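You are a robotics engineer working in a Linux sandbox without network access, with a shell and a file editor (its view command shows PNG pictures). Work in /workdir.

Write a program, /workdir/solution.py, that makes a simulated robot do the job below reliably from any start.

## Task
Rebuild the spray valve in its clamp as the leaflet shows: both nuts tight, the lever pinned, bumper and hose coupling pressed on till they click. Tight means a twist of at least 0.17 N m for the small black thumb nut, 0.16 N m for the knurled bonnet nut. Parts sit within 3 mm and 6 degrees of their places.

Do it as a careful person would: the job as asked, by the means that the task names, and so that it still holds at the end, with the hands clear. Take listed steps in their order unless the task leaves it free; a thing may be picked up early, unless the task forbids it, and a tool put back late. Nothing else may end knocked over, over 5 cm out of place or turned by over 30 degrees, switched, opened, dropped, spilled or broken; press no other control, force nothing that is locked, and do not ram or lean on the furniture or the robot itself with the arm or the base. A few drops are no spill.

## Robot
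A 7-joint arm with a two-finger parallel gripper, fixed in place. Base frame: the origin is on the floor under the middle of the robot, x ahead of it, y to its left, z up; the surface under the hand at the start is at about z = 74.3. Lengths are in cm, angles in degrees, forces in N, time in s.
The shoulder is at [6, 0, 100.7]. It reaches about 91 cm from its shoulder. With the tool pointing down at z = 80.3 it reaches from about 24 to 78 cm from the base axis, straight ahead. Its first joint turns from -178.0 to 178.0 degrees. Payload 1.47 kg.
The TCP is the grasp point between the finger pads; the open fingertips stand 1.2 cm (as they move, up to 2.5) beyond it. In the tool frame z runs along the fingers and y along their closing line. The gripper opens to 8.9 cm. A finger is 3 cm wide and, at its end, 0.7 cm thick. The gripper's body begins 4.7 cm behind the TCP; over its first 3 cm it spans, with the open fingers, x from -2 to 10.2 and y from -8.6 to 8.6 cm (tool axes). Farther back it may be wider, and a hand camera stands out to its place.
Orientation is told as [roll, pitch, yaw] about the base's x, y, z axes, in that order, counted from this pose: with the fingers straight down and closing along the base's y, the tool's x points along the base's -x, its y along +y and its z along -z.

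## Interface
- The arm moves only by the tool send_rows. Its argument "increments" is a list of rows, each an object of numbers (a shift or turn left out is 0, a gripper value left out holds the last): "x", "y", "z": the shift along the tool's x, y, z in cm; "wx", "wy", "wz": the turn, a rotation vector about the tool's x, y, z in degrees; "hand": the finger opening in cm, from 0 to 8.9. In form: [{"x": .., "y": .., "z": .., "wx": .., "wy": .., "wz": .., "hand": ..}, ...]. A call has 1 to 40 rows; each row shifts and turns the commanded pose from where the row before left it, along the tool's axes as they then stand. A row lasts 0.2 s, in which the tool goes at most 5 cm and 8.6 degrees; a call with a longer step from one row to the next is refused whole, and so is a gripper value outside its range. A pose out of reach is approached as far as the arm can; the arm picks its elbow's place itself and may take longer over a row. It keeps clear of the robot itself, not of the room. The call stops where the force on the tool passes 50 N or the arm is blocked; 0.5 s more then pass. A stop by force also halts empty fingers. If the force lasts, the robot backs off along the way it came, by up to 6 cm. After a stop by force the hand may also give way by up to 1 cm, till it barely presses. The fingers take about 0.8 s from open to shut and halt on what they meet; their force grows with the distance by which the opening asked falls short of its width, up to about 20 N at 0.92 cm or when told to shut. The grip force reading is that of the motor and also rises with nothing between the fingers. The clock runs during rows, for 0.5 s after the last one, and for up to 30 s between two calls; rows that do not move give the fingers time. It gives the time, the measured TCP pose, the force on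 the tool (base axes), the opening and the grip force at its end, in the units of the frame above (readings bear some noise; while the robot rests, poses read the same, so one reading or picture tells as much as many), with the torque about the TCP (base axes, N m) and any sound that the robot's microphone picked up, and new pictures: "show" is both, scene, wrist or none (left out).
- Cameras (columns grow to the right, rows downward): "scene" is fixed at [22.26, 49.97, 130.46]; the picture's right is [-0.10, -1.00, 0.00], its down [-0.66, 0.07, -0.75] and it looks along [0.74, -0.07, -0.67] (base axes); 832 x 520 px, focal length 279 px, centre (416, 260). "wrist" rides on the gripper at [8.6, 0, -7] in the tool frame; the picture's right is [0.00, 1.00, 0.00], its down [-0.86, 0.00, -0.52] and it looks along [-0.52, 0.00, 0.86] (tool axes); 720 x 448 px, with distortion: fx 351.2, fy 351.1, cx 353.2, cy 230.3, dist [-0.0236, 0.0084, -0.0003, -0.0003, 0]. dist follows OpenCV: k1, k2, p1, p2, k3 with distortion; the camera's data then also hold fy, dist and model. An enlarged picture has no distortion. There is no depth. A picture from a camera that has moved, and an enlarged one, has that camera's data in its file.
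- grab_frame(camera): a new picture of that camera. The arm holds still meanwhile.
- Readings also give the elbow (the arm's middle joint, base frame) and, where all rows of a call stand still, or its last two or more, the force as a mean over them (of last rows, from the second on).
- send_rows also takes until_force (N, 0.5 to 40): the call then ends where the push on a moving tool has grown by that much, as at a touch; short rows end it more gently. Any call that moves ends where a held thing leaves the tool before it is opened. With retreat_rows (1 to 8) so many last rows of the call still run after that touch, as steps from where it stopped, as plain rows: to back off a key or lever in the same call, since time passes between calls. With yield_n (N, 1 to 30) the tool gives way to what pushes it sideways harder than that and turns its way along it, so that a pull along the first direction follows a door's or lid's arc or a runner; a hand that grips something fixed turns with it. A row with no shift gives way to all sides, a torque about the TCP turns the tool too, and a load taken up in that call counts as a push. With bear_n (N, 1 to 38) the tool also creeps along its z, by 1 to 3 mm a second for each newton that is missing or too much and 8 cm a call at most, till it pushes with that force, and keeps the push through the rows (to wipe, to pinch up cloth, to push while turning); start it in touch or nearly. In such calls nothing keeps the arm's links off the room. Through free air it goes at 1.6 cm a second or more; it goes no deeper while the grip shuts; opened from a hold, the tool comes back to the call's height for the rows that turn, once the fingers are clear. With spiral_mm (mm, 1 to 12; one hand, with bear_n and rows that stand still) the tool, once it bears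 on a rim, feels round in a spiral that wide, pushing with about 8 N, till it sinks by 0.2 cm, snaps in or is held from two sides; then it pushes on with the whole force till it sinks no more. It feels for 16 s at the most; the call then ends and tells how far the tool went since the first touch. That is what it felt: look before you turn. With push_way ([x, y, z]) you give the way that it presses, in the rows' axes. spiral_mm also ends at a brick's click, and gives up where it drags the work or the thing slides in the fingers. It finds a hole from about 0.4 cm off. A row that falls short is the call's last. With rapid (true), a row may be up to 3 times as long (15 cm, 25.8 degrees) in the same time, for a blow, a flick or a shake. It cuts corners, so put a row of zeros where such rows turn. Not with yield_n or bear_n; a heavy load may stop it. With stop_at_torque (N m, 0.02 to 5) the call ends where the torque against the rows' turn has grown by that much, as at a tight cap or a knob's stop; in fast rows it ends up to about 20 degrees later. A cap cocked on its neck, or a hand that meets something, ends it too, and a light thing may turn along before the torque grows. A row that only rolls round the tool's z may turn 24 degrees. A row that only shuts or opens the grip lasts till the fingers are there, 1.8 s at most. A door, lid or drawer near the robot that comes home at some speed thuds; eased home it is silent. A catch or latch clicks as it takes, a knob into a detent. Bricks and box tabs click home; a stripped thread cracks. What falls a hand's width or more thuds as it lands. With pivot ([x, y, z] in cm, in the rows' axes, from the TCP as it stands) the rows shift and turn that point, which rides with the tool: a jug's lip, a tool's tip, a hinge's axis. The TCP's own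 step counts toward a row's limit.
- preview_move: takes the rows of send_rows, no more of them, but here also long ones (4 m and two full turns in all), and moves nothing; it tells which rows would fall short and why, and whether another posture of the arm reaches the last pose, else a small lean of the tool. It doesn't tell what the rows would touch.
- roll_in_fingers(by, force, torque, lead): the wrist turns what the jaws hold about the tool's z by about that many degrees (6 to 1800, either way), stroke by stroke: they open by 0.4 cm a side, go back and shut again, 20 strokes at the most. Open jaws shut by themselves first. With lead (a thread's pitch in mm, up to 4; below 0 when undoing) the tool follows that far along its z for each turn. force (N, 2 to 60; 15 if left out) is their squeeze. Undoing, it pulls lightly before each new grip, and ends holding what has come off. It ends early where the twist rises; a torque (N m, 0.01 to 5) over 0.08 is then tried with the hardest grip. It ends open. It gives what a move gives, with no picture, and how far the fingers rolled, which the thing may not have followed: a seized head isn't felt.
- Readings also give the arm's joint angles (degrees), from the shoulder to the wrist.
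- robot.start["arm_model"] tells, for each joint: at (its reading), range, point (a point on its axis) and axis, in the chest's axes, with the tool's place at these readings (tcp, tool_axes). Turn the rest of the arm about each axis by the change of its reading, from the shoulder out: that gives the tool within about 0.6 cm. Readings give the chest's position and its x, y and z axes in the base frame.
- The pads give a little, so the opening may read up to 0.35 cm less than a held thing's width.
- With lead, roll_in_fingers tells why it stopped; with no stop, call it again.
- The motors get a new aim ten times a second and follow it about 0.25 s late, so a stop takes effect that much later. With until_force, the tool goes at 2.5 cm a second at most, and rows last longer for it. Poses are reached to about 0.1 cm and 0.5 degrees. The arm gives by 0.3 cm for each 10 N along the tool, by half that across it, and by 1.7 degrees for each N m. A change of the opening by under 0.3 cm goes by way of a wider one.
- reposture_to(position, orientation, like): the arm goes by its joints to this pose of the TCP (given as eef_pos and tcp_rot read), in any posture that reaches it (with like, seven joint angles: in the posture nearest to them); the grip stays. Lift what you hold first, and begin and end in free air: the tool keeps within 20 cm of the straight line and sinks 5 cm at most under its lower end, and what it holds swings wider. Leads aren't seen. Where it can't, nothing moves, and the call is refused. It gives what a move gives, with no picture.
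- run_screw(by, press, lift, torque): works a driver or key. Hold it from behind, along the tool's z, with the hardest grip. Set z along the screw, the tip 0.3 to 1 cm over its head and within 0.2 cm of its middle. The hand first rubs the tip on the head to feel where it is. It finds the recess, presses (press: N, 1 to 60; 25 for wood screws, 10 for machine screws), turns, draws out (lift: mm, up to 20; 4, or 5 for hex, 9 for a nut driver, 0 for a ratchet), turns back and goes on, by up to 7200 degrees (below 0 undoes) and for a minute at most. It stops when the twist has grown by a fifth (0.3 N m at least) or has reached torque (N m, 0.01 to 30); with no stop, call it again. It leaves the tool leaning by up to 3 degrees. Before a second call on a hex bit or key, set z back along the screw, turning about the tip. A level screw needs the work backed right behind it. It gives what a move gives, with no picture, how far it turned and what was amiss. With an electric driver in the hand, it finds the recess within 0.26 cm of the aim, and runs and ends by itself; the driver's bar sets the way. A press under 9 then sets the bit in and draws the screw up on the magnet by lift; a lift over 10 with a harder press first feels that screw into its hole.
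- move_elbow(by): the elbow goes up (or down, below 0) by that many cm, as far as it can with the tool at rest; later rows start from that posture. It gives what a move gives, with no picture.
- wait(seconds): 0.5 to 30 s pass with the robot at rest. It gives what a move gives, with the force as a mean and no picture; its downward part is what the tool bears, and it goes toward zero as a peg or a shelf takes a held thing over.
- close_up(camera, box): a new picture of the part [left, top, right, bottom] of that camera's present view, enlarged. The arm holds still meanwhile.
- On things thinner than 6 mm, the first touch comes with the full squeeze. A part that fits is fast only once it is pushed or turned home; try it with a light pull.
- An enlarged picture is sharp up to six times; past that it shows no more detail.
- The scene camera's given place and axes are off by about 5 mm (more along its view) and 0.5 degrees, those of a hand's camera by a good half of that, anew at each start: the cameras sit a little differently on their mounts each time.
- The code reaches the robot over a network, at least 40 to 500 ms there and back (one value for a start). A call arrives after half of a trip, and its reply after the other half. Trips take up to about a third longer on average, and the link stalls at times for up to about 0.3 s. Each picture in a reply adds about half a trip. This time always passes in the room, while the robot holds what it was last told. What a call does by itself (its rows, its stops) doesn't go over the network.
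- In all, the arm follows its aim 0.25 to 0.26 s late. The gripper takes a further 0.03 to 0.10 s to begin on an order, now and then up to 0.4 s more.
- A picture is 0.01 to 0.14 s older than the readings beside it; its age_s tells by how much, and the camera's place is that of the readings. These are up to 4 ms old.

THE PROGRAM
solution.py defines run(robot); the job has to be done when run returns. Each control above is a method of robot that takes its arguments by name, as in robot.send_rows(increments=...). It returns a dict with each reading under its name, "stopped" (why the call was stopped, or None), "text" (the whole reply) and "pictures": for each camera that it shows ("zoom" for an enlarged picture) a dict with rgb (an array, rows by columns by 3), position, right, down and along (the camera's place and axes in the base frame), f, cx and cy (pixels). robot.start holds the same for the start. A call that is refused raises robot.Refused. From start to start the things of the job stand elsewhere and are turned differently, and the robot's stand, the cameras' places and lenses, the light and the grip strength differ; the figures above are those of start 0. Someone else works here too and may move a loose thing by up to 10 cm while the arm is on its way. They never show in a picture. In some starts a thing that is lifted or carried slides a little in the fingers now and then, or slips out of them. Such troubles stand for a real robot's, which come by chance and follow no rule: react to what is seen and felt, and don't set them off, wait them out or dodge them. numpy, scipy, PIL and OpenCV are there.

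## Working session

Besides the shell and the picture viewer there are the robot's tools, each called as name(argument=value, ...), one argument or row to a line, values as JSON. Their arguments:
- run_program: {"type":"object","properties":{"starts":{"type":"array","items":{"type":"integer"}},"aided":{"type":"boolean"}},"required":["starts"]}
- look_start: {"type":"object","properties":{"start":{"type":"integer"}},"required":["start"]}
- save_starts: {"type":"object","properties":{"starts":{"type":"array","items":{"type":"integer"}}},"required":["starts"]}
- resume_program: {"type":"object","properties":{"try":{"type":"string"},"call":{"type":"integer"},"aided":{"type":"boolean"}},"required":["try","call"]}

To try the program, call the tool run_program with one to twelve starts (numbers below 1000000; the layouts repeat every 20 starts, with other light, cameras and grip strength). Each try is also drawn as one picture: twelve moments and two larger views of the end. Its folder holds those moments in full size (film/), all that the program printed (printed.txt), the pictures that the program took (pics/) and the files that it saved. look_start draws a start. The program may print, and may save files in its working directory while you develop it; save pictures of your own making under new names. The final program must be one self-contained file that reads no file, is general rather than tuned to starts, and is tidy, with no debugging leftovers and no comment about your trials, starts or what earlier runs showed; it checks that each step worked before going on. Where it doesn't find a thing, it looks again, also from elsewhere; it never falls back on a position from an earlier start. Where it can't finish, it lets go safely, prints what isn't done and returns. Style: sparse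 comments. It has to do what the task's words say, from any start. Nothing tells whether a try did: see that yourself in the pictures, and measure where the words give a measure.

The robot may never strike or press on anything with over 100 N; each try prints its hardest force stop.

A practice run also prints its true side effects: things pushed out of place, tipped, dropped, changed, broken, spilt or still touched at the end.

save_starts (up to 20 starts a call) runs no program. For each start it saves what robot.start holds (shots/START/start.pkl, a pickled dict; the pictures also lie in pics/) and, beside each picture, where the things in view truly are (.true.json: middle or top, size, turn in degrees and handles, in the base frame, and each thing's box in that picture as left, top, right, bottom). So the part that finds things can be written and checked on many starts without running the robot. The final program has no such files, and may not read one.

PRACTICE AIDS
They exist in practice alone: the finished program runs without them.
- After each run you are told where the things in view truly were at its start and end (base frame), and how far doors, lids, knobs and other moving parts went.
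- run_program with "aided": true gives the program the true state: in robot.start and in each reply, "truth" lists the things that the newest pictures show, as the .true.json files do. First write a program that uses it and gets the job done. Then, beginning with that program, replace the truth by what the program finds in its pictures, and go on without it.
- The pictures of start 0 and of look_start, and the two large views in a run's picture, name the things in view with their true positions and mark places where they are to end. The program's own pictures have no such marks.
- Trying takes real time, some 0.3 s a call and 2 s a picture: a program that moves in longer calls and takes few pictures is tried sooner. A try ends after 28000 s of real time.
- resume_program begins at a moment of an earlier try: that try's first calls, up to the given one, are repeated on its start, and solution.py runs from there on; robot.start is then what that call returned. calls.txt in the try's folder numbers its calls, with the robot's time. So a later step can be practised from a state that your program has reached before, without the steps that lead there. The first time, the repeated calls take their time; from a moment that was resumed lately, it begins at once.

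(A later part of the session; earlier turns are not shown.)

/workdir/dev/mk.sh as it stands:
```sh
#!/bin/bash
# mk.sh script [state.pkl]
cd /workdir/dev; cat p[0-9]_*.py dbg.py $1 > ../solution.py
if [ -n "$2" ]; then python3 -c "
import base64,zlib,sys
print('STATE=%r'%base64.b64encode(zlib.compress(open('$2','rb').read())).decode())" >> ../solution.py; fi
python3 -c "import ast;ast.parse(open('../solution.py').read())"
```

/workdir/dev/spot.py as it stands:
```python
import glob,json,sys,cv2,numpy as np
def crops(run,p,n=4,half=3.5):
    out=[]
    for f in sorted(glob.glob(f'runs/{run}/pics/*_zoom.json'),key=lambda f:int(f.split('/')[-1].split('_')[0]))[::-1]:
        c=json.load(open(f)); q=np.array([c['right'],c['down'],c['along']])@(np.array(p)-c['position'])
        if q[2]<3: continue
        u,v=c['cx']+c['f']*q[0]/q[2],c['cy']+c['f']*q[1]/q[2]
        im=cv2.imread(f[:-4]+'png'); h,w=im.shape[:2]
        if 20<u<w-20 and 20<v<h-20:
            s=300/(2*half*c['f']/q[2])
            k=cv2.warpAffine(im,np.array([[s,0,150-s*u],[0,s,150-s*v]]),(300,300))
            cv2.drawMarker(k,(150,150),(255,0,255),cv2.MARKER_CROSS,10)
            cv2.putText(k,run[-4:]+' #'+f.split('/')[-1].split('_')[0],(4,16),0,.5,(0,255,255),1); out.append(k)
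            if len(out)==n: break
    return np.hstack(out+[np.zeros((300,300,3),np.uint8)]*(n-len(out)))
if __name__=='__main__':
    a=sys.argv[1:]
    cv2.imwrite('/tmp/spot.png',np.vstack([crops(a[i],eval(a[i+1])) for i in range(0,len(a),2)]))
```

View /tmp/spot.png

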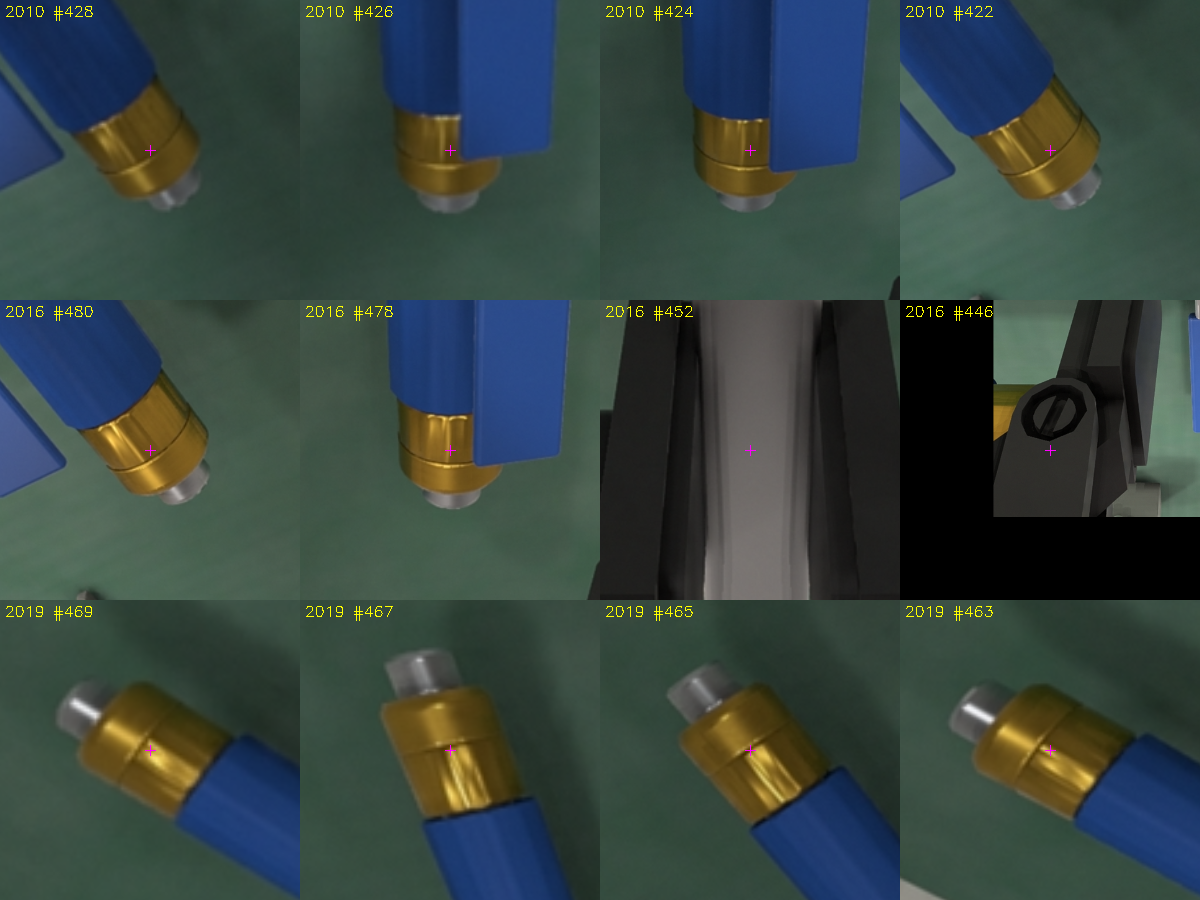

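run_program(
  starts=[31400,31401,31402,31403,31404,31405,31406,31407,31408,31409,31410,31411],
  aided=false,
)

```text
start 31400: the program ran to its end; ended at 964 s after 414 calls; force stops 0; side effects: none; picture: runs/049_start31400/film.png
truly, at the start (base frame, cm): face gasket middle [33.4, 38.5, 74.5], turned -72.0 degrees; spray face middle [46.7, 44.0, 74.7], turned -87.0 degrees; valve spring middle [66.8, 29.4, 75.2], turned 121.0 degrees; valve stem middle [35.0, 12.5, 75.4], turned 58.0 degrees; grip sleeve middle [56.8, 11.6, 75.6], turned 45.0 degrees; squeeze lever middle [63.6, 19.6, 74.9], turned 173.0 degrees; pivot pin middle [47.4, 14.1, 76.1], turned -45.0 degrees; small black thumb nut middle [40.7, 13.7, 74.9], turned -33.0 degrees; rubber bumper middle [38.6, 53.3, 75.5], turned 161.0 degrees; knurled bonnet nut middle [39.0, 35.0, 75.0], turned 99.0 degrees; hose coupling middle [52.3, 5.7, 75.5], turned -135.0 degrees
truly, at the end (base frame, cm): face gasket middle [42.0, 38.4, 81.5], turned 148.0 degrees; spray face middle [41.9, 38.5, 82.2], turned -125.0 degrees; valve stem middle [49.0, 31.4, 81.3], turned 32.0 degrees; grip sleeve middle [53.0, 27.4, 78.7], turned 45.0 degrees; squeeze lever middle [49.9, 30.5, 83.2], turned -45.0 degrees; pivot pin middle [45.7, 34.6, 83.3], turned -45.0 degrees; small black thumb nut middle [42.0, 38.5, 83.3], turned -98.0 degrees; rubber bumper middle [42.0, 38.5, 81.6], turned 38.0 degrees; knurled bonnet nut middle [49.1, 31.4, 81.0], turned -112.0 degrees; hose coupling middle [56.6, 23.8, 78.8], turned -104.0 degrees; spray valve leaflet middle [72.1, 44.5, 87.3], turned -40.0 degrees
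Trouble: the spray face is no longer where it was.
The valve is rebuilt.

start 31401: the program ran to its end; ended at 958 s after 376 calls; force stops 0; side effects: none; picture: runs/049_start31401/film.png
truly, at the start (base frame, cm): face gasket middle [28.8, 44.3, 74.5], turned -53.0 degrees; spray face middle [39.4, 37.3, 74.7], turned 44.0 degrees; valve spring middle [32.2, 48.3, 75.2], turned 161.0 degrees; valve stem middle [46.8, 49.5, 75.7], turned 47.0 degrees; grip sleeve middle [49.7, 25.7, 75.6], turned 45.0 degrees; squeeze lever middle [59.2, 32.3, 74.9], turned 179.0 degrees; pivot pin middle [40.4, 28.3, 76.1], turned -45.0 degrees; small black thumb nut middle [28.2, 32.7, 74.9], turned 84.0 degrees; rubber bumper middle [33.8, 59.7, 75.5], turned 165.0 degrees; knurled bonnet nut middle [52.1, 43.7, 75.0], turned 12.0 degrees; hose coupling middle [45.2, 19.8, 75.5], turned -135.0 degrees; rinse jet middle [3.8, 85.8, 75.0], turned -45.0 degrees
truly, at the end (base frame, cm): spray face middle [34.9, 52.6, 82.2], turned 7.0 degrees; valve stem middle [42.0, 45.5, 81.3], turned 39.0 degrees; grip sleeve middle [46.0, 41.6, 78.7], turned 47.0 degrees; squeeze lever middle [42.8, 44.7, 83.2], turned -45.0 degrees; pivot pin middle [38.7, 48.7, 83.3], turned -45.0 degrees; small black thumb nut middle [34.9, 52.6, 83.3], turned -55.0 degrees; rubber bumper middle [34.9, 52.6, 81.6], turned -115.0 degrees; knurled bonnet nut middle [42.0, 45.5, 81.0], turned 91.0 degrees; hose coupling middle [49.7, 37.9, 78.8], turned -166.0 degrees; spray valve leaflet middle [59.3, 65.0, 87.3], turned -51.0 degrees
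The valve is rebuilt.

start 31402: the program ran to its end; ended at 992 s after 423 calls; force stops 0; side effects: none; picture: runs/049_start31402/film.png
truly, at the start (base frame, cm): face gasket middle [43.2, -5.5, 75.1], turned -82.0 degrees; spray face middle [46.5, -15.3, 74.7], turned 177.0 degrees; valve spring middle [52.0, -19.8, 75.2], turned -109.0 degrees; valve stem middle [50.3, -3.1, 75.7], turned 122.0 degrees; grip sleeve middle [48.4, -42.0, 75.6], turned 0.0 degrees; squeeze lever middle [60.5, -43.5, 74.9], turned -106.0 degrees; pivot pin middle [43.6, -33.5, 76.1], turned -90.0 degrees; small black thumb nut middle [51.3, -27.1, 74.9], turned 143.0 degrees; rubber bumper middle [57.4, -8.0, 75.5], turned 140.0 degrees; knurled bonnet nut middle [66.1, -20.4, 75.0], turned -89.0 degrees; hose coupling middle [40.9, -43.0, 75.5], turned 180.0 degrees
truly, at the end (base frame, cm): face gasket middle [56.9, -12.5, 81.5], turned -53.0 degrees; spray face middle [56.9, -12.5, 82.2], turned -89.0 degrees; grip sleeve middle [56.9, -28.1, 78.7], turned -3.0 degrees; squeeze lever middle [56.9, -23.7, 83.2], turned -90.0 degrees; pivot pin middle [56.8, -17.9, 83.3], turned -90.0 degrees; small black thumb nut middle [56.9, -12.5, 83.3], turned 39.0 degrees; rubber bumper middle [56.9, -12.5, 81.6], turned 166.0 degrees; knurled bonnet nut middle [56.9, -22.5, 81.0], turned 23.0 degrees; hose coupling middle [56.9, -33.2, 78.8], turned 164.0 degrees; spray valve leaflet middle [84.8, -23.0, 87.3], turned -100.0 degrees
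Trouble: the lever is no longer where it was.
The valve is rebuilt.

start 31403: the program ran to its end; ended at 1169 s after 471 calls; force stops 0; side effects: none; picture: runs/049_start31403/film.png
truly, at the start (base frame, cm): face gasket middle [56.0, 0.1, 74.5], turned -97.0 degrees; spray face middle [45.9, 1.8, 74.7], turned 1.0 degrees; valve spring middle [73.8, -2.9, 75.2], turned -151.0 degrees; valve stem middle [76.7, 1.2, 75.7], turned -25.0 degrees; grip sleeve middle [58.4, -32.0, 75.6], turned 0.0 degrees; squeeze lever middle [62.3, -19.8, 74.9], turned 50.0 degrees; pivot pin middle [53.6, -23.5, 76.1], turned -90.0 degrees; small black thumb nut middle [73.3, -20.5, 74.9], turned -100.0 degrees; rubber bumper middle [67.6, 9.7, 75.5], turned -143.0 degrees; knurled bonnet nut middle [76.5, -31.7, 75.0], turned -84.0 degrees; hose coupling middle [51.0, -32.9, 75.5], turned 180.0 degrees
truly, at the end (base frame, cm): face gasket middle [66.9, -2.4, 81.5], turned 128.0 degrees; spray face middle [66.9, -2.4, 82.2], turned -49.0 degrees; grip sleeve middle [66.9, -18.1, 78.7], turned 179.0 degrees; squeeze lever middle [66.9, -13.6, 83.2], turned -91.0 degrees; pivot pin middle [66.8, -7.9, 83.3], turned -89.0 degrees; small black thumb nut middle [66.9, -2.5, 83.3], turned 156.0 degrees; rubber bumper middle [66.9, -2.5, 81.6], turned -180.0 degrees; knurled bonnet nut middle [66.9, -12.5, 81.0], turned 10.0 degrees; hose coupling middle [66.9, -23.1, 78.8], turned -32.0 degrees; spray valve leaflet middle [93.3, -12.5, 87.3], turned -98.0 degrees
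Trouble: the gasket slipped out.
Trouble: the gasket slipped out.
The valve is rebuilt.

start 31404: the program ran to its end; ended at 962 s after 422 calls; force stops 0; side effects: none; picture: runs/049_start31404/film.png
truly, at the start (base frame, cm): face gasket middle [45.2, 42.7, 74.5], turned -53.0 degrees; spray face middle [58.4, 19.1, 74.7], turned -39.0 degrees; valve spring middle [58.6, 45.3, 75.2], turned 82.0 degrees; valve stem middle [64.4, 22.2, 75.7], turned 6.0 degrees; grip sleeve middle [71.0, 11.6, 75.6], turned 45.0 degrees; squeeze lever middle [74.1, 18.7, 74.9], turned 103.0 degrees; pivot pin middle [61.6, 14.1, 76.1], turned -45.0 degrees; small black thumb nut middle [46.4, 34.2, 74.9], turned -13.0 degrees; rubber bumper middle [53.1, 30.3, 75.5], turned 17.0 degrees; knurled bonnet nut middle [44.4, 16.6, 74.7], turned 148.0 degrees; hose coupling middle [66.4, 5.7, 75.5], turned -135.0 degrees
truly, at the end (base frame, cm): spray face middle [56.2, 38.5, 82.2], turned -19.0 degrees; valve stem middle [63.2, 31.4, 81.3], turned 35.0 degrees; grip sleeve middle [67.2, 27.4, 78.8], turned 45.0 degrees; squeeze lever middle [64.0, 30.5, 83.2], turned -45.0 degrees; pivot pin middle [59.9, 34.6, 83.3], turned -45.0 degrees; small black thumb nut middle [56.1, 38.5, 83.3], turned -23.0 degrees; rubber bumper middle [56.1, 38.5, 81.6], turned -115.0 degrees; knurled bonnet nut middle [63.2, 31.4, 81.0], turned -99.0 degrees; hose coupling middle [70.8, 23.9, 78.8], turned 40.0 degrees; spray valve leaflet middle [85.2, 49.3, 87.3], turned -47.0 degrees
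Trouble: the spray face is no longer where it was.
The valve is rebuilt.

start 31405: the program ran to its end; ended at 979 s after 399 calls; force stops 0; side effects: none; picture: runs/049_start31405/film.png
truly, at the start (base frame, cm): face gasket middle [28.2, 42.9, 74.5], turned -19.0 degrees; spray face middle [32.8, 60.7, 74.7], turned 150.0 degrees; valve spring middle [47.3, 50.0, 75.2], turned -61.0 degrees; valve stem middle [35.8, 36.5, 75.7], turned -25.0 degrees; grip sleeve middle [49.7, 18.6, 75.6], turned 45.0 degrees; squeeze lever middle [62.5, 29.4, 74.9], turned -8.0 degrees; pivot pin middle [40.4, 21.2, 76.1], turned -45.0 degrees; small black thumb nut middle [53.8, 23.7, 74.9], turned -50.0 degrees; rubber bumper middle [38.1, 52.6, 75.5], turned -124.0 degrees; knurled bonnet nut middle [33.0, 18.9, 75.0], turned -70.0 degrees; hose coupling middle [45.2, 12.7, 75.5], turned -135.0 degrees
truly, at the end (base frame, cm): spray face middle [34.9, 45.5, 82.2], turned 117.0 degrees; valve stem middle [42.0, 38.5, 81.3], turned -87.0 degrees; grip sleeve middle [46.0, 34.5, 78.8], turned 45.0 degrees; squeeze lever middle [42.8, 37.6, 83.2], turned -46.0 degrees; pivot pin middle [38.7, 41.6, 83.3], turned -45.0 degrees; small black thumb nut middle [34.9, 45.5, 83.3], turned -16.0 degrees; rubber bumper middle [34.9, 45.5, 81.6], turned -17.0 degrees; knurled bonnet nut middle [42.0, 38.5, 81.0], turned 46.0 degrees; hose coupling middle [49.6, 30.9, 78.8], turned -106.0 degrees; spray valve leaflet middle [64.0, 56.0, 87.3], turned -50.0 degrees
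The valve is rebuilt.

start 31406: the program ran to its end; ended at 1057 s after 421 calls; force stops 0; side effects: none; picture: runs/049_start31406/film.png
truly, at the start (base frame, cm): face gasket middle [46.7, -8.4, 74.5], turned -73.0 degrees; spray face middle [67.8, -19.6, 74.7], turned 119.0 degrees; valve spring middle [55.6, 3.3, 74.9], turned 146.0 degrees; valve stem middle [32.6, -39.2, 75.4], turned 161.0 degrees; grip sleeve middle [48.4, -42.0, 75.6], turned 0.0 degrees; squeeze lever middle [51.7, -27.6, 74.9], turned 67.0 degrees; pivot pin middle [43.6, -33.5, 76.1], turned -90.0 degrees; small black thumb nut middle [34.5, -9.3, 74.6], turned -19.0 degrees; rubber bumper middle [61.8, -1.8, 75.5], turned 18.0 degrees; knurled bonnet nut middle [52.4, -58.5, 74.7], turned 127.0 degrees; hose coupling middle [41.0, -42.9, 75.5], turned 180.0 degrees
truly, at the end (base frame, cm): face gasket middle [56.9, -12.5, 81.5], turned -17.0 degrees; spray face middle [56.9, -12.4, 82.2], turned -26.0 degrees; grip sleeve middle [56.9, -28.1, 78.7], turned 0.0 degrees; squeeze lever middle [56.9, -23.7, 83.2], turned -90.0 degrees; pivot pin middle [56.8, -17.9, 83.3], turned -90.0 degrees; small black thumb nut middle [56.9, -12.5, 83.3], turned 47.0 degrees; rubber bumper middle [56.9, -12.5, 81.6], turned 60.0 degrees; knurled bonnet nut middle [56.9, -22.5, 81.0], turned 79.0 degrees; spray valve leaflet middle [85.1, -25.6, 87.3], turned -96.0 degrees
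The valve is rebuilt.

start 31407: the program ran to its end; ended at 1181 s after 525 calls; force stops 0; side effects: none; picture: runs/049_start31407/film.png
truly, at the start (base frame, cm): face gasket middle [35.6, 39.2, 75.3], turned -45.0 degrees; spray face middle [52.6, 21.4, 74.7], turned -50.0 degrees; valve spring middle [47.7, 16.8, 74.9], turned 54.0 degrees; valve stem middle [54.2, 7.7, 75.4], turned -164.0 degrees; grip sleeve middle [67.4, 15.1, 75.6], turned 45.0 degrees; squeeze lever middle [75.5, 11.5, 74.6], turned -141.0 degrees; pivot pin middle [58.1, 17.7, 76.1], turned -45.0 degrees; small black thumb nut middle [41.3, 34.1, 74.9], turned -124.0 degrees; rubber bumper middle [57.9, 50.1, 75.5], turned -129.0 degrees; knurled bonnet nut middle [53.1, 29.4, 75.0], turned 24.0 degrees; hose coupling middle [62.9, 9.2, 75.5], turned -135.0 degrees
truly, at the end (base frame, cm): spray face middle [52.6, 42.1, 82.2], turned -39.0 degrees; valve stem middle [59.7, 34.9, 81.3], turned -89.0 degrees; grip sleeve middle [63.7, 31.0, 78.7], turned 45.0 degrees; squeeze lever middle [60.5, 34.1, 83.2], turned -45.0 degrees; pivot pin middle [56.4, 38.1, 83.3], turned -45.0 degrees; small black thumb nut middle [52.6, 42.0, 83.3], turned 101.0 degrees; rubber bumper middle [52.6, 42.0, 81.6], turned -24.0 degrees; knurled bonnet nut middle [59.7, 34.9, 81.0], turned -115.0 degrees; hose coupling middle [67.3, 27.3, 78.8], turned -95.0 degrees; spray valve leaflet middle [74.5, 53.9, 87.3], turned -45.0 degrees
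The valve is rebuilt.

start 31408: the program ran to its end; ended at 1001 s after 421 calls; force stops 0; side effects: none; picture: runs/049_start31408/film.png
truly, at the start (base frame, cm): face gasket middle [40.5, 39.9, 74.5], turned -18.0 degrees; spray face middle [66.1, 43.4, 74.7], turned -65.0 degrees; valve spring middle [28.1, 43.1, 74.9], turned -67.0 degrees; valve stem middle [56.9, 50.7, 75.7], turned 107.0 degrees; grip sleeve middle [67.4, 22.2, 75.6], turned 45.0 degrees; squeeze lever middle [55.4, 33.8, 74.9], turned -126.0 degrees; pivot pin middle [58.1, 24.8, 76.1], turned -45.0 degrees; small black thumb nut middle [49.1, 35.6, 74.9], turned 158.0 degrees; rubber bumper middle [43.0, 50.1, 75.5], turned 32.0 degrees; knurled bonnet nut middle [56.0, 16.3, 74.9], turned 58.0 degrees; hose coupling middle [62.9, 16.3, 75.5], turned -135.0 degrees
truly, at the end (base frame, cm): face gasket middle [52.6, 49.1, 81.5], turned -30.0 degrees; spray face middle [52.7, 49.0, 82.2], turned -120.0 degrees; valve stem middle [59.7, 42.0, 81.3], turned 72.0 degrees; grip sleeve middle [63.6, 38.0, 78.8], turned 45.0 degrees; squeeze lever middle [60.5, 41.2, 83.2], turned -45.0 degrees; pivot pin middle [56.3, 45.2, 83.3], turned -45.0 degrees; small black thumb nut middle [52.6, 49.1, 83.3], turned 180.0 degrees; rubber bumper middle [52.6, 49.1, 81.6], turned 51.0 degrees; knurled bonnet nut middle [59.7, 42.0, 81.0], turned -99.0 degrees; hose coupling middle [67.2, 34.5, 78.8], turned 49.0 degrees; spray valve leaflet middle [76.5, 62.6, 87.3], turned -43.0 degrees
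Trouble: the spray face is no longer where it was.
The valve is rebuilt.

start 31409: the program ran to its end; ended at 1352 s after 515 calls; force stops 0; side effects: none; picture: runs/049_start31409/film.png
truly, at the start (base frame, cm): face gasket middle [46.5, 33.2, 75.0], turned -51.0 degrees; spray face middle [41.5, 16.7, 74.4], turned 102.0 degrees; valve spring middle [55.7, 33.2, 75.2], turned 165.0 degrees; valve stem middle [67.0, 39.5, 75.7], turned -15.0 degrees; grip sleeve middle [74.5, 8.0, 75.6], turned 45.0 degrees; squeeze lever middle [85.3, 9.1, 74.6], turned 100.0 degrees; pivot pin middle [65.1, 10.6, 76.1], turned -45.0 degrees; small black thumb nut middle [58.0, 28.2, 74.9], turned 120.0 degrees; rubber bumper middle [69.4, 16.9, 75.5], turned -52.0 degrees; knurled bonnet nut middle [51.2, 40.8, 75.0], turned 33.0 degrees; hose coupling middle [69.9, 2.1, 75.5], turned -135.0 degrees
truly, at the end (base frame, cm): face gasket middle [59.7, 34.9, 81.5], turned -102.0 degrees; spray face middle [59.7, 34.9, 82.2], turned 67.0 degrees; valve stem middle [66.7, 27.9, 81.3], turned -55.0 degrees; grip sleeve middle [70.7, 23.9, 78.8], turned 45.0 degrees; squeeze lever middle [67.5, 27.0, 83.2], turned -46.0 degrees; pivot pin middle [63.4, 31.0, 83.3], turned -45.0 degrees; small black thumb nut middle [59.7, 34.9, 83.3], turned 179.0 degrees; rubber bumper middle [59.7, 34.9, 81.6], turned 159.0 degrees; knurled bonnet nut middle [66.8, 27.9, 81.0], turned 30.0 degrees; hose coupling middle [74.3, 20.3, 78.8], turned 52.0 degrees; spray valve leaflet middle [86.0, 44.9, 87.3], turned -42.0 degrees
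Trouble: the pin slipped out.
The valve is rebuilt.

start 31410: the program ran to its end; ended at 1100 s after 475 calls; force stops 0; side effects: none; picture: runs/049_start31410/film.png
truly, at the start (base frame, cm): face gasket middle [42.2, -13.4, 74.5], turned -95.0 degrees; spray face middle [50.8, -29.6, 74.7], turned -85.0 degrees; valve spring middle [34.9, -48.3, 74.9], turned 36.0 degrees; valve stem middle [54.3, -40.7, 75.7], turned -67.0 degrees; grip sleeve middle [48.4, -47.0, 75.6], turned 0.0 degrees; squeeze lever middle [48.3, -16.5, 74.9], turned 88.0 degrees; pivot pin middle [43.6, -38.5, 76.1], turned -90.0 degrees; small black thumb nut middle [37.1, -6.2, 74.9], turned -167.0 degrees; rubber bumper middle [65.1, -8.7, 75.5], turned 102.0 degrees; knurled bonnet nut middle [68.0, -17.8, 75.0], turned 109.0 degrees; hose coupling middle [41.0, -47.9, 75.5], turned 180.0 degrees
truly, at the end (base frame, cm): face gasket middle [56.9, -17.5, 81.5], turned -46.0 degrees; spray face middle [56.9, -17.5, 82.2], turned 3.0 degrees; grip sleeve middle [56.9, -33.1, 78.8], turned 0.0 degrees; squeeze lever middle [56.9, -28.7, 83.2], turned -90.0 degrees; pivot pin middle [56.8, -22.9, 83.3], turned -90.0 degrees; small black thumb nut middle [56.9, -17.5, 83.3], turned -114.0 degrees; rubber bumper middle [56.9, -17.5, 81.6], turned -48.0 degrees; knurled bonnet nut middle [56.9, -27.5, 81.0], turned 78.0 degrees; spray valve leaflet middle [84.1, -25.0, 87.3], turned -90.0 degrees
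Trouble: the spring slipped out.
The valve is rebuilt.

start 31411: the program ran to its end; ended at 1087 s after 430 calls; force stops 0; side effects: none; picture: runs/049_start31411/film.png
truly, at the start (base frame, cm): face gasket middle [25.2, 35.2, 75.3], turned -49.0 degrees; spray face middle [23.3, 27.3, 74.6], turned 144.0 degrees; valve spring middle [47.4, 7.5, 75.2], turned -171.0 degrees; valve stem middle [40.4, 7.8, 75.4], turned 156.0 degrees; grip sleeve middle [56.8, 11.6, 75.6], turned 45.0 degrees; squeeze lever middle [68.3, 16.3, 74.9], turned -71.0 degrees; pivot pin middle [47.4, 14.1, 76.1], turned -45.0 degrees; small black thumb nut middle [35.3, 35.4, 74.9], turned 174.0 degrees; rubber bumper middle [32.3, 42.0, 75.5], turned -127.0 degrees; knurled bonnet nut middle [49.3, 27.5, 75.0], turned -127.0 degrees; hose coupling middle [52.3, 5.7, 75.5], turned -135.0 degrees
truly, at the end (base frame, cm): face gasket middle [42.0, 38.5, 81.5], turned -150.0 degrees; spray face middle [42.0, 38.4, 82.2], turned 81.0 degrees; valve stem middle [49.0, 31.4, 81.3], turned 138.0 degrees; grip sleeve middle [53.0, 27.4, 78.8], turned 45.0 degrees; squeeze lever middle [49.9, 30.5, 83.2], turned -45.0 degrees; pivot pin middle [45.7, 34.6, 83.3], turned -45.0 degrees; small black thumb nut middle [42.0, 38.5, 83.3], turned -32.0 degrees; rubber bumper middle [42.0, 38.5, 81.6], turned -155.0 degrees; knurled bonnet nut middle [49.1, 31.4, 81.0], turned -121.0 degrees; hose coupling middle [56.6, 23.9, 78.8], turned -136.0 degrees; spray valve leaflet middle [65.2, 49.5, 87.3], turned -46.0 degrees
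Trouble: the coupling did not click.
The valve is rebuilt.
```

```bash
cd /workdir; python3 dev/spot.py 049_start31401 "(49.55,37.95,78.65)" 049_start31407 "(67.2,27.4,78.65)" 049_start31411 "(56.6,23.9,78.65)"; cp /tmp/spot.png /tmp/spot1.png; python3 dev/spot.py 049_start31406 "(56.9,-33.15,78.65)" 049_start31410 "(56.9,-38.15,78.65)"; cat dev/lg.sh; ls runs | grep -E "^04[01]" | head -30; grep -h -A14 "short coupling" runs/041_start*/log.txt | head -0; ls runs/041_start*/ | head -20
```

```text
#!/bin/bash
# lg.sh run from [to]
awk -v a=$2 -v b=${3:-99999} '{ if ($1+0>0) n=$1+0; if (n>=a && n<=b) print }' /workdir/runs/$1/log.txt | grep -v -E '^[0-9]+ close_up|^(time|eef_pos|tcp_rot|contact_force|moment|grip_width|gripper_force|joint angles|elbow|chest)' | sed -e "s/ {position.*} \[/ [/" -e "s/{'mean force'[^}]*}//" -e 's/  */ /g' -e 's/\[ /[/g' | if [ -z "$J" ]; then sed -E 's/ \[(-?[0-9]+, ){6}-?[0-9]+\]//'; else cat; fi | cut -c1-${W:-230}
040_start4
041_start1000
041_start1001
041_start1002
041_start1003
041_start1005
041_start1006
041_start1007
041_start1008
041_start1009
041_start1011
041_start1012
041_start1014
runs/041_start1000/:
calls.txt
film
film.png
log.txt
notes.pkl
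pics
printed.txt
solution.py
state_105_thumbnut.pkl
state_172_bumper.pkl
state_202_spring.pkl
state_224_stem.pkl
state_255_bonnetnut.pkl
state_294_sleeve.pkl
state_320_coupling.pkl
state_348_lever.pkl
state_374_pin.pkl
state_399_end.pkl
state_53_gasket.pkl
```

View /tmp/spot1.png

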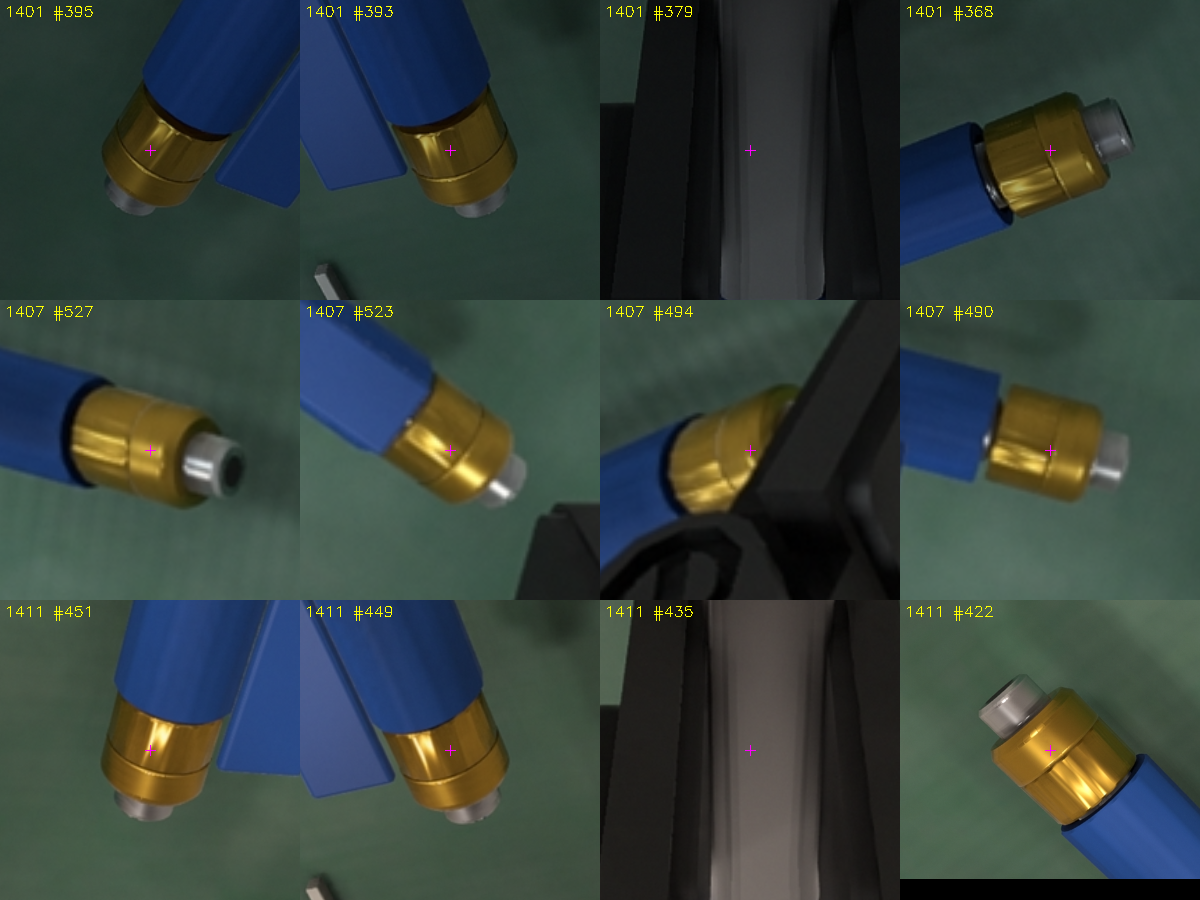

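View /tmp/spot.png

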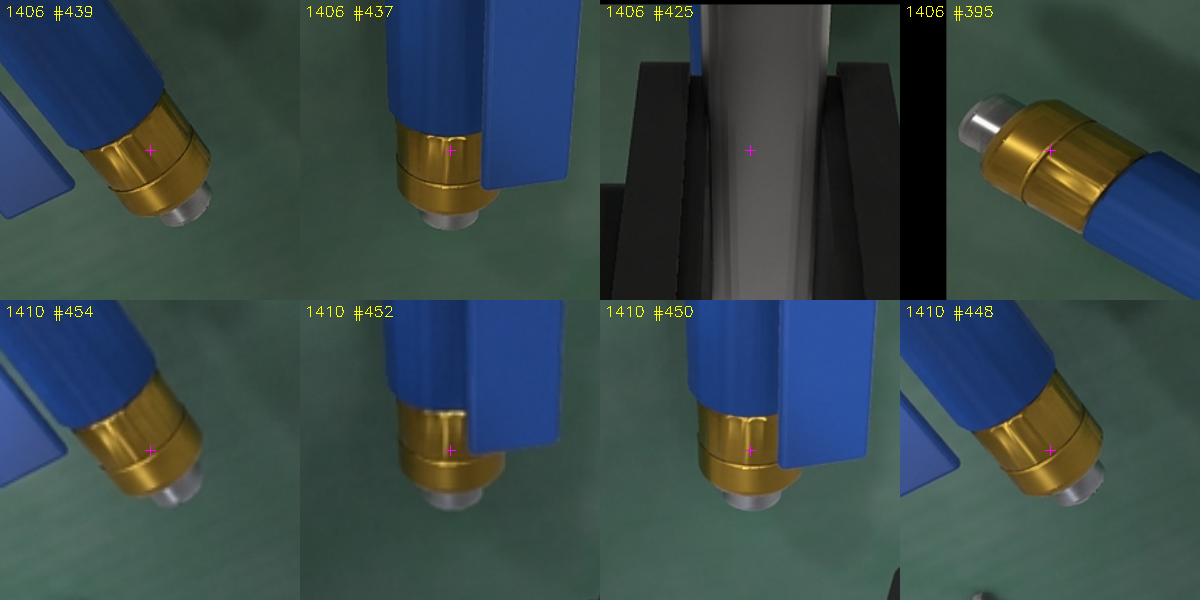

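```bash
cd /workdir; cp solution.py dev/final_v1.py; for s in 1001 1007; do echo == $s; n=$(grep -n "== coupling" runs/041_start$s/log.txt | cut -d: -f1); m=$(grep -n "== lever" runs/041_start$s/log.txt | cut -d: -f1); sed -n "${n},${m}p" runs/041_start$s/log.txt | grep -E "short|at_seat|heard|measure|plan" | sed -e "s/{'mean force'[^}]*}//" -e 's/  */ /g' -E -e 's/ \[(-?[0-9]+, ){6}-?[0-9]+\]//' | cut -c1-260; done; grep -h "at_seat coupling" runs/04[01]_start*/log.txt | sed 's/.*true//' | tr '\n' ' '; dev/mk.sh d0.py
```

```text
== 1001
 # plan coupling cost 2.3 at [ 28.87 -15.96 1.18] ax [ 1. -0.07 0. ] tilts 5 5 grasp [2.15 0. 1.85] way [0. 0. 0.]
 # measure coupling q0.76 L6.7 [ 0.08 -0.01 -0. ] [0. 0. 0.] true-fit [ 0. -0. -0.1] {'tilt': 92}
 # measure coupling q0.82 L6.7 [ 0.11 -0.01 0.04] [-0. -0.4 0. ] true-fit [-0.03 -0. -0.15] {'tilt': 92}
 # short coupling 1.05 side [-0.09 0.05] F [-2. -0.1 -0.9]
 # short coupling 1.12 side [-0.13 0.06] F [-1.8 0.8 -0.6]
 # short coupling 0.57 side [-0.13 0.04] F [-1.6 -1.6 -0.7]
327 881.4 send {17, until_force: 16} [20.69 -0.06 6.6 ] 179.3 [0. 4.] F [ 1.2 -0.9 -1.7] Mz 0.05 w 2.4 22.6 stopped in row 17: the force on the tool changed by as much as was asked; the commanded pose now lies on the row's line, as far along as the tool got {'
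 # short coupling -0.32 side [-0.01 0.03] F [-1.7 0.9 1.2]
 # short coupling -0.32 side [0.04 0.05] F [-0.3 1.5 -2.6]
 # at_seat coupling 0.56/24 0.55/24 0.30/20 0.30/20 [ 0.04 -0.05 0.02] [0.5 0.6 0. ] true [ 0.06 -0.05 -0.18] 92
== 1007
 # plan coupling cost 1.1 at [ 28.95 -15.98 1.18] ax [ 1. -0.01 0. ] tilts 0 0 grasp [2.13 0. 1.66] way [0. 0. 0.]
 # measure coupling q0.82 L6.7 [ 0.11 0. -0.01] [0. 0. 0.] true-fit [-0.05 -0.01 -0.16] {'tilt': 90}
 # measure coupling q0.81 L6.7 [ 0.09 -0. -0.04] [-0. 1.6 -0. ] true-fit [-0.05 -0.01 -0.14] {'tilt': 90}
 # short coupling 0.67 side [ 0.01 -0.03] F [-0.5 -2.4 2.1]
351 907.1 send {17, until_force: 16} [20.83 0.02 6.62] 179.8 [-0. -0.2] F [ 3.3 4.2 -1.6] Mz 0.0 w 2.41 24.5 stopped in row 12: the force on the tool changed by as much as was asked; the commanded pose now lies on the row's line, as far along as the tool got {
 # short coupling -0.0 side [ 0. -0.03] F [-1.6 -4.2 3.3]
 # short coupling 0.01 side [ 0.01 -0.02] F [-1. -2.4 -2.1]
 # at_seat coupling 0.63/24 0.63/24 0.29/20 0.31/20 [-0.02 -0.01 -0.05] [ 0.1 2.8 -0. ] true [ 0.06 0.02 -0.19] 91
 [ 0.08 -0.02 -0.16] 91  [ 0.06 -0.05 -0.18] 92  [ 0.07 -0.13 -0.11] 90  [ 0.09  0.09 -0.14] 91  [ 0.11 -0.09 -0.17] 92  [ 0.12 -0.07 -0.07] 91  [ 0.06  0.02 -0.19] 91  [ 0.1   0.03 -0.19] 91  [ 0.11 -0.07 -0.03] 89  [ 0.06 -0.02 -0.23] 92  [ 0.1  -0.02 -0.17] 91  [ 0.1  -0.04  0.25] 88 
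```

run_program(
  starts=[31401,31407,31411],
  aided=true,
)

```text
start 31401: the program ran to its end; ended at 961 s after 372 calls; force stops 0; side effects: none; picture: runs/050_start31401/film.png
truly, at the start (base frame, cm): face gasket middle [28.8, 44.3, 74.5], turned -53.0 degrees; spray face middle [39.4, 37.3, 74.7], turned 44.0 degrees; valve spring middle [32.2, 48.3, 75.2], turned 161.0 degrees; valve stem middle [46.8, 49.5, 75.7], turned 47.0 degrees; grip sleeve middle [49.7, 25.7, 75.6], turned 45.0 degrees; squeeze lever middle [59.2, 32.3, 74.9], turned 179.0 degrees; pivot pin middle [40.4, 28.3, 76.1], turned -45.0 degrees; small black thumb nut middle [28.2, 32.7, 74.9], turned 84.0 degrees; rubber bumper middle [33.8, 59.7, 75.5], turned 165.0 degrees; knurled bonnet nut middle [52.1, 43.7, 75.0], turned 12.0 degrees; hose coupling middle [45.2, 19.8, 75.5], turned -135.0 degrees; rinse jet middle [3.8, 85.8, 75.0], turned -45.0 degrees
truly, at the end (base frame, cm): spray face middle [34.9, 52.6, 82.2], turned 9.0 degrees; valve stem middle [42.0, 45.5, 81.3], turned 1.0 degrees; grip sleeve middle [46.0, 41.6, 78.7], turned 45.0 degrees; squeeze lever middle [42.8, 44.7, 83.2], turned -45.0 degrees; pivot pin middle [38.7, 48.7, 83.3], turned -45.0 degrees; small black thumb nut middle [34.9, 52.6, 83.3], turned -17.0 degrees; rubber bumper middle [34.9, 52.6, 81.6], turned -115.0 degrees; knurled bonnet nut middle [42.0, 45.5, 81.0], turned 87.0 degrees; hose coupling middle [49.5, 38.0, 78.8], turned 118.0 degrees; spray valve leaflet middle [59.3, 65.0, 87.3], turned -51.0 degrees
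The valve is rebuilt.

start 31407: the program ran to its end; ended at 1100 s after 474 calls; force stops 0; side effects: none; picture: runs/050_start31407/film.png
truly, at the start (base frame, cm): face gasket middle [35.6, 39.2, 75.3], turned -45.0 degrees; spray face middle [52.6, 21.4, 74.7], turned -50.0 degrees; valve spring middle [47.7, 16.8, 74.9], turned 54.0 degrees; valve stem middle [54.2, 7.7, 75.4], turned -164.0 degrees; grip sleeve middle [67.4, 15.1, 75.6], turned 45.0 degrees; squeeze lever middle [75.5, 11.5, 74.6], turned -141.0 degrees; pivot pin middle [58.1, 17.7, 76.1], turned -45.0 degrees; small black thumb nut middle [41.3, 34.1, 74.9], turned -124.0 degrees; rubber bumper middle [57.9, 50.1, 75.5], turned -129.0 degrees; knurled bonnet nut middle [53.1, 29.4, 75.0], turned 24.0 degrees; hose coupling middle [62.9, 9.2, 75.5], turned -135.0 degrees
truly, at the end (base frame, cm): spray face middle [52.6, 42.0, 82.2], turned 180.0 degrees; valve stem middle [59.7, 35.0, 81.3], turned -169.0 degrees; grip sleeve middle [63.6, 31.0, 78.8], turned -135.0 degrees; squeeze lever middle [60.5, 34.1, 83.2], turned -45.0 degrees; pivot pin middle [56.3, 38.1, 83.3], turned -45.0 degrees; small black thumb nut middle [52.6, 42.0, 83.3], turned 89.0 degrees; rubber bumper middle [52.6, 42.0, 81.6], turned -19.0 degrees; knurled bonnet nut middle [59.7, 34.9, 81.0], turned -112.0 degrees; hose coupling middle [67.2, 27.4, 78.8], turned 70.0 degrees; spray valve leaflet middle [74.5, 53.9, 87.3], turned -45.0 degrees
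Trouble: the sleeve did not go in.
The valve is rebuilt.

start 31411: the program ran to its end; ended at 1056 s after 412 calls; force stops 0; side effects: none; picture: runs/050_start31411/film.png
truly, at the start (base frame, cm): face gasket middle [25.2, 35.2, 75.3], turned -49.0 degrees; spray face middle [23.3, 27.3, 74.6], turned 144.0 degrees; valve spring middle [47.4, 7.5, 75.2], turned -171.0 degrees; valve stem middle [40.4, 7.8, 75.4], turned 156.0 degrees; grip sleeve middle [56.8, 11.6, 75.6], turned 45.0 degrees; squeeze lever middle [68.3, 16.3, 74.9], turned -71.0 degrees; pivot pin middle [47.4, 14.1, 76.1], turned -45.0 degrees; small black thumb nut middle [35.3, 35.4, 74.9], turned 174.0 degrees; rubber bumper middle [32.3, 42.0, 75.5], turned -127.0 degrees; knurled bonnet nut middle [49.3, 27.5, 75.0], turned -127.0 degrees; hose coupling middle [52.3, 5.7, 75.5], turned -135.0 degrees
truly, at the end (base frame, cm): spray face middle [41.9, 38.4, 82.2], turned 80.0 degrees; valve stem middle [49.1, 31.4, 81.3], turned 137.0 degrees; grip sleeve middle [53.0, 27.4, 78.8], turned 45.0 degrees; squeeze lever middle [49.9, 30.6, 83.2], turned -45.0 degrees; pivot pin middle [45.7, 34.6, 83.3], turned -44.0 degrees; small black thumb nut middle [42.0, 38.5, 83.3], turned -34.0 degrees; rubber bumper middle [42.0, 38.5, 81.6], turned -173.0 degrees; knurled bonnet nut middle [49.1, 31.4, 81.0], turned -15.0 degrees; hose coupling middle [56.6, 23.9, 78.8], turned -136.0 degrees; spray valve leaflet middle [65.2, 49.5, 87.3], turned -46.0 degrees
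Trouble: the lever slipped out.
The valve is rebuilt.
```

```bash
cd /workdir; cp dev/final_v1.py solution.py; grep "at_seat coupling" runs/04[01]_start*/log.txt runs/050*/log.txt | sed -E 's/runs\///; s/\/log.txt.*coupling ([^[]*)/ /; s/  */ /g' | cut -c1-150
cat > dev/cp.sh <<'E'
#!/bin/bash
f=/workdir/runs/$1/log.txt; n=$(grep -n "measure ${2:-coupling}" $f | head -1 | cut -d: -f1); m=$(grep -n "== ${3:-lever}" $f | cut -d: -f1)
sed -n "${n},${m}p" $f | grep -v -E "close_up|repo" | sed -E -e "s/'mean force'[^]]*\],? ?//" -e 's/  */ /g' -e 's/ \[(-?[0-9]+, ){6}-?[0-9]+\]//' -e 's/: the force on the tool changed.*tool got//' -e 's/\[ /[/g' | cut -c1-210
E
chmod +x dev/cp.sh
```

```text
041_start1000 [-0. -0.02 -0.02] [ 0.4 -0.2 -0. ] true [ 0.08 -0.02 -0.16] 91
041_start1001 [ 0.04 -0.05 0.02] [0.5 0.6 0. ] true [ 0.06 -0.05 -0.18] 92
041_start1002 [ 0.02 -0.01 -0.01] [-0.5 -0.8 0. ] true [ 0.07 -0.13 -0.11] 90
041_start1003 [ 0.02 -0.01 -0.02] [-0.5 -0.2 -0. ] true [ 0.09 0.09 -0.14] 91
041_start1005 [ 0.05 0.04 -0.04] [0.2 1.7 0. ] true [ 0.11 -0.09 -0.17] 92
041_start1006 [ 0.03 0.03 -0.05] [ 0. -0.4 -0. ] true [ 0.12 -0.07 -0.07] 91
041_start1007 [-0.02 -0.01 -0.05] [ 0.1 2.8 -0. ] true [ 0.06 0.02 -0.19] 91
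041_start1008 [-0.01 0.03 0.05] [-0.5 0.1 -0. ] true [ 0.1 0.03 -0.19] 91
041_start1009 [-0.02 -0. -0.01] [-0.1 -2.1 -0. ] true [ 0.11 -0.07 -0.03] 89
041_start1011 [0.05 0. 0.02] [0.3 0.1 0. ] true [ 0.06 -0.02 -0.23] 92
041_start1012 [ 0.02 -0.04 -0.03] [-0.6 -0.3 -0. ] true [ 0.1 -0.02 -0.17] 91
041_start1014 [-0.03 -0.01 0.18] [ 0.3 -2.2 -0. ] true [ 0.1 -0.04 0.25] 88
050_start31401 [-0.02 -0.01 0.02] [ 0.5 -0.6 0. ] true [ 0.04 -0. -0.03] 91
050_start31407 [-0.05 0.04 0.04] [0. 0.3 0. ] true [0.08 0.06 0.05] 90
050_start31411 [ 0.05 0.06 -0.06] [ 0.8 -1.3 0. ] true [ 0.09 0.12 -0.18] 90
```

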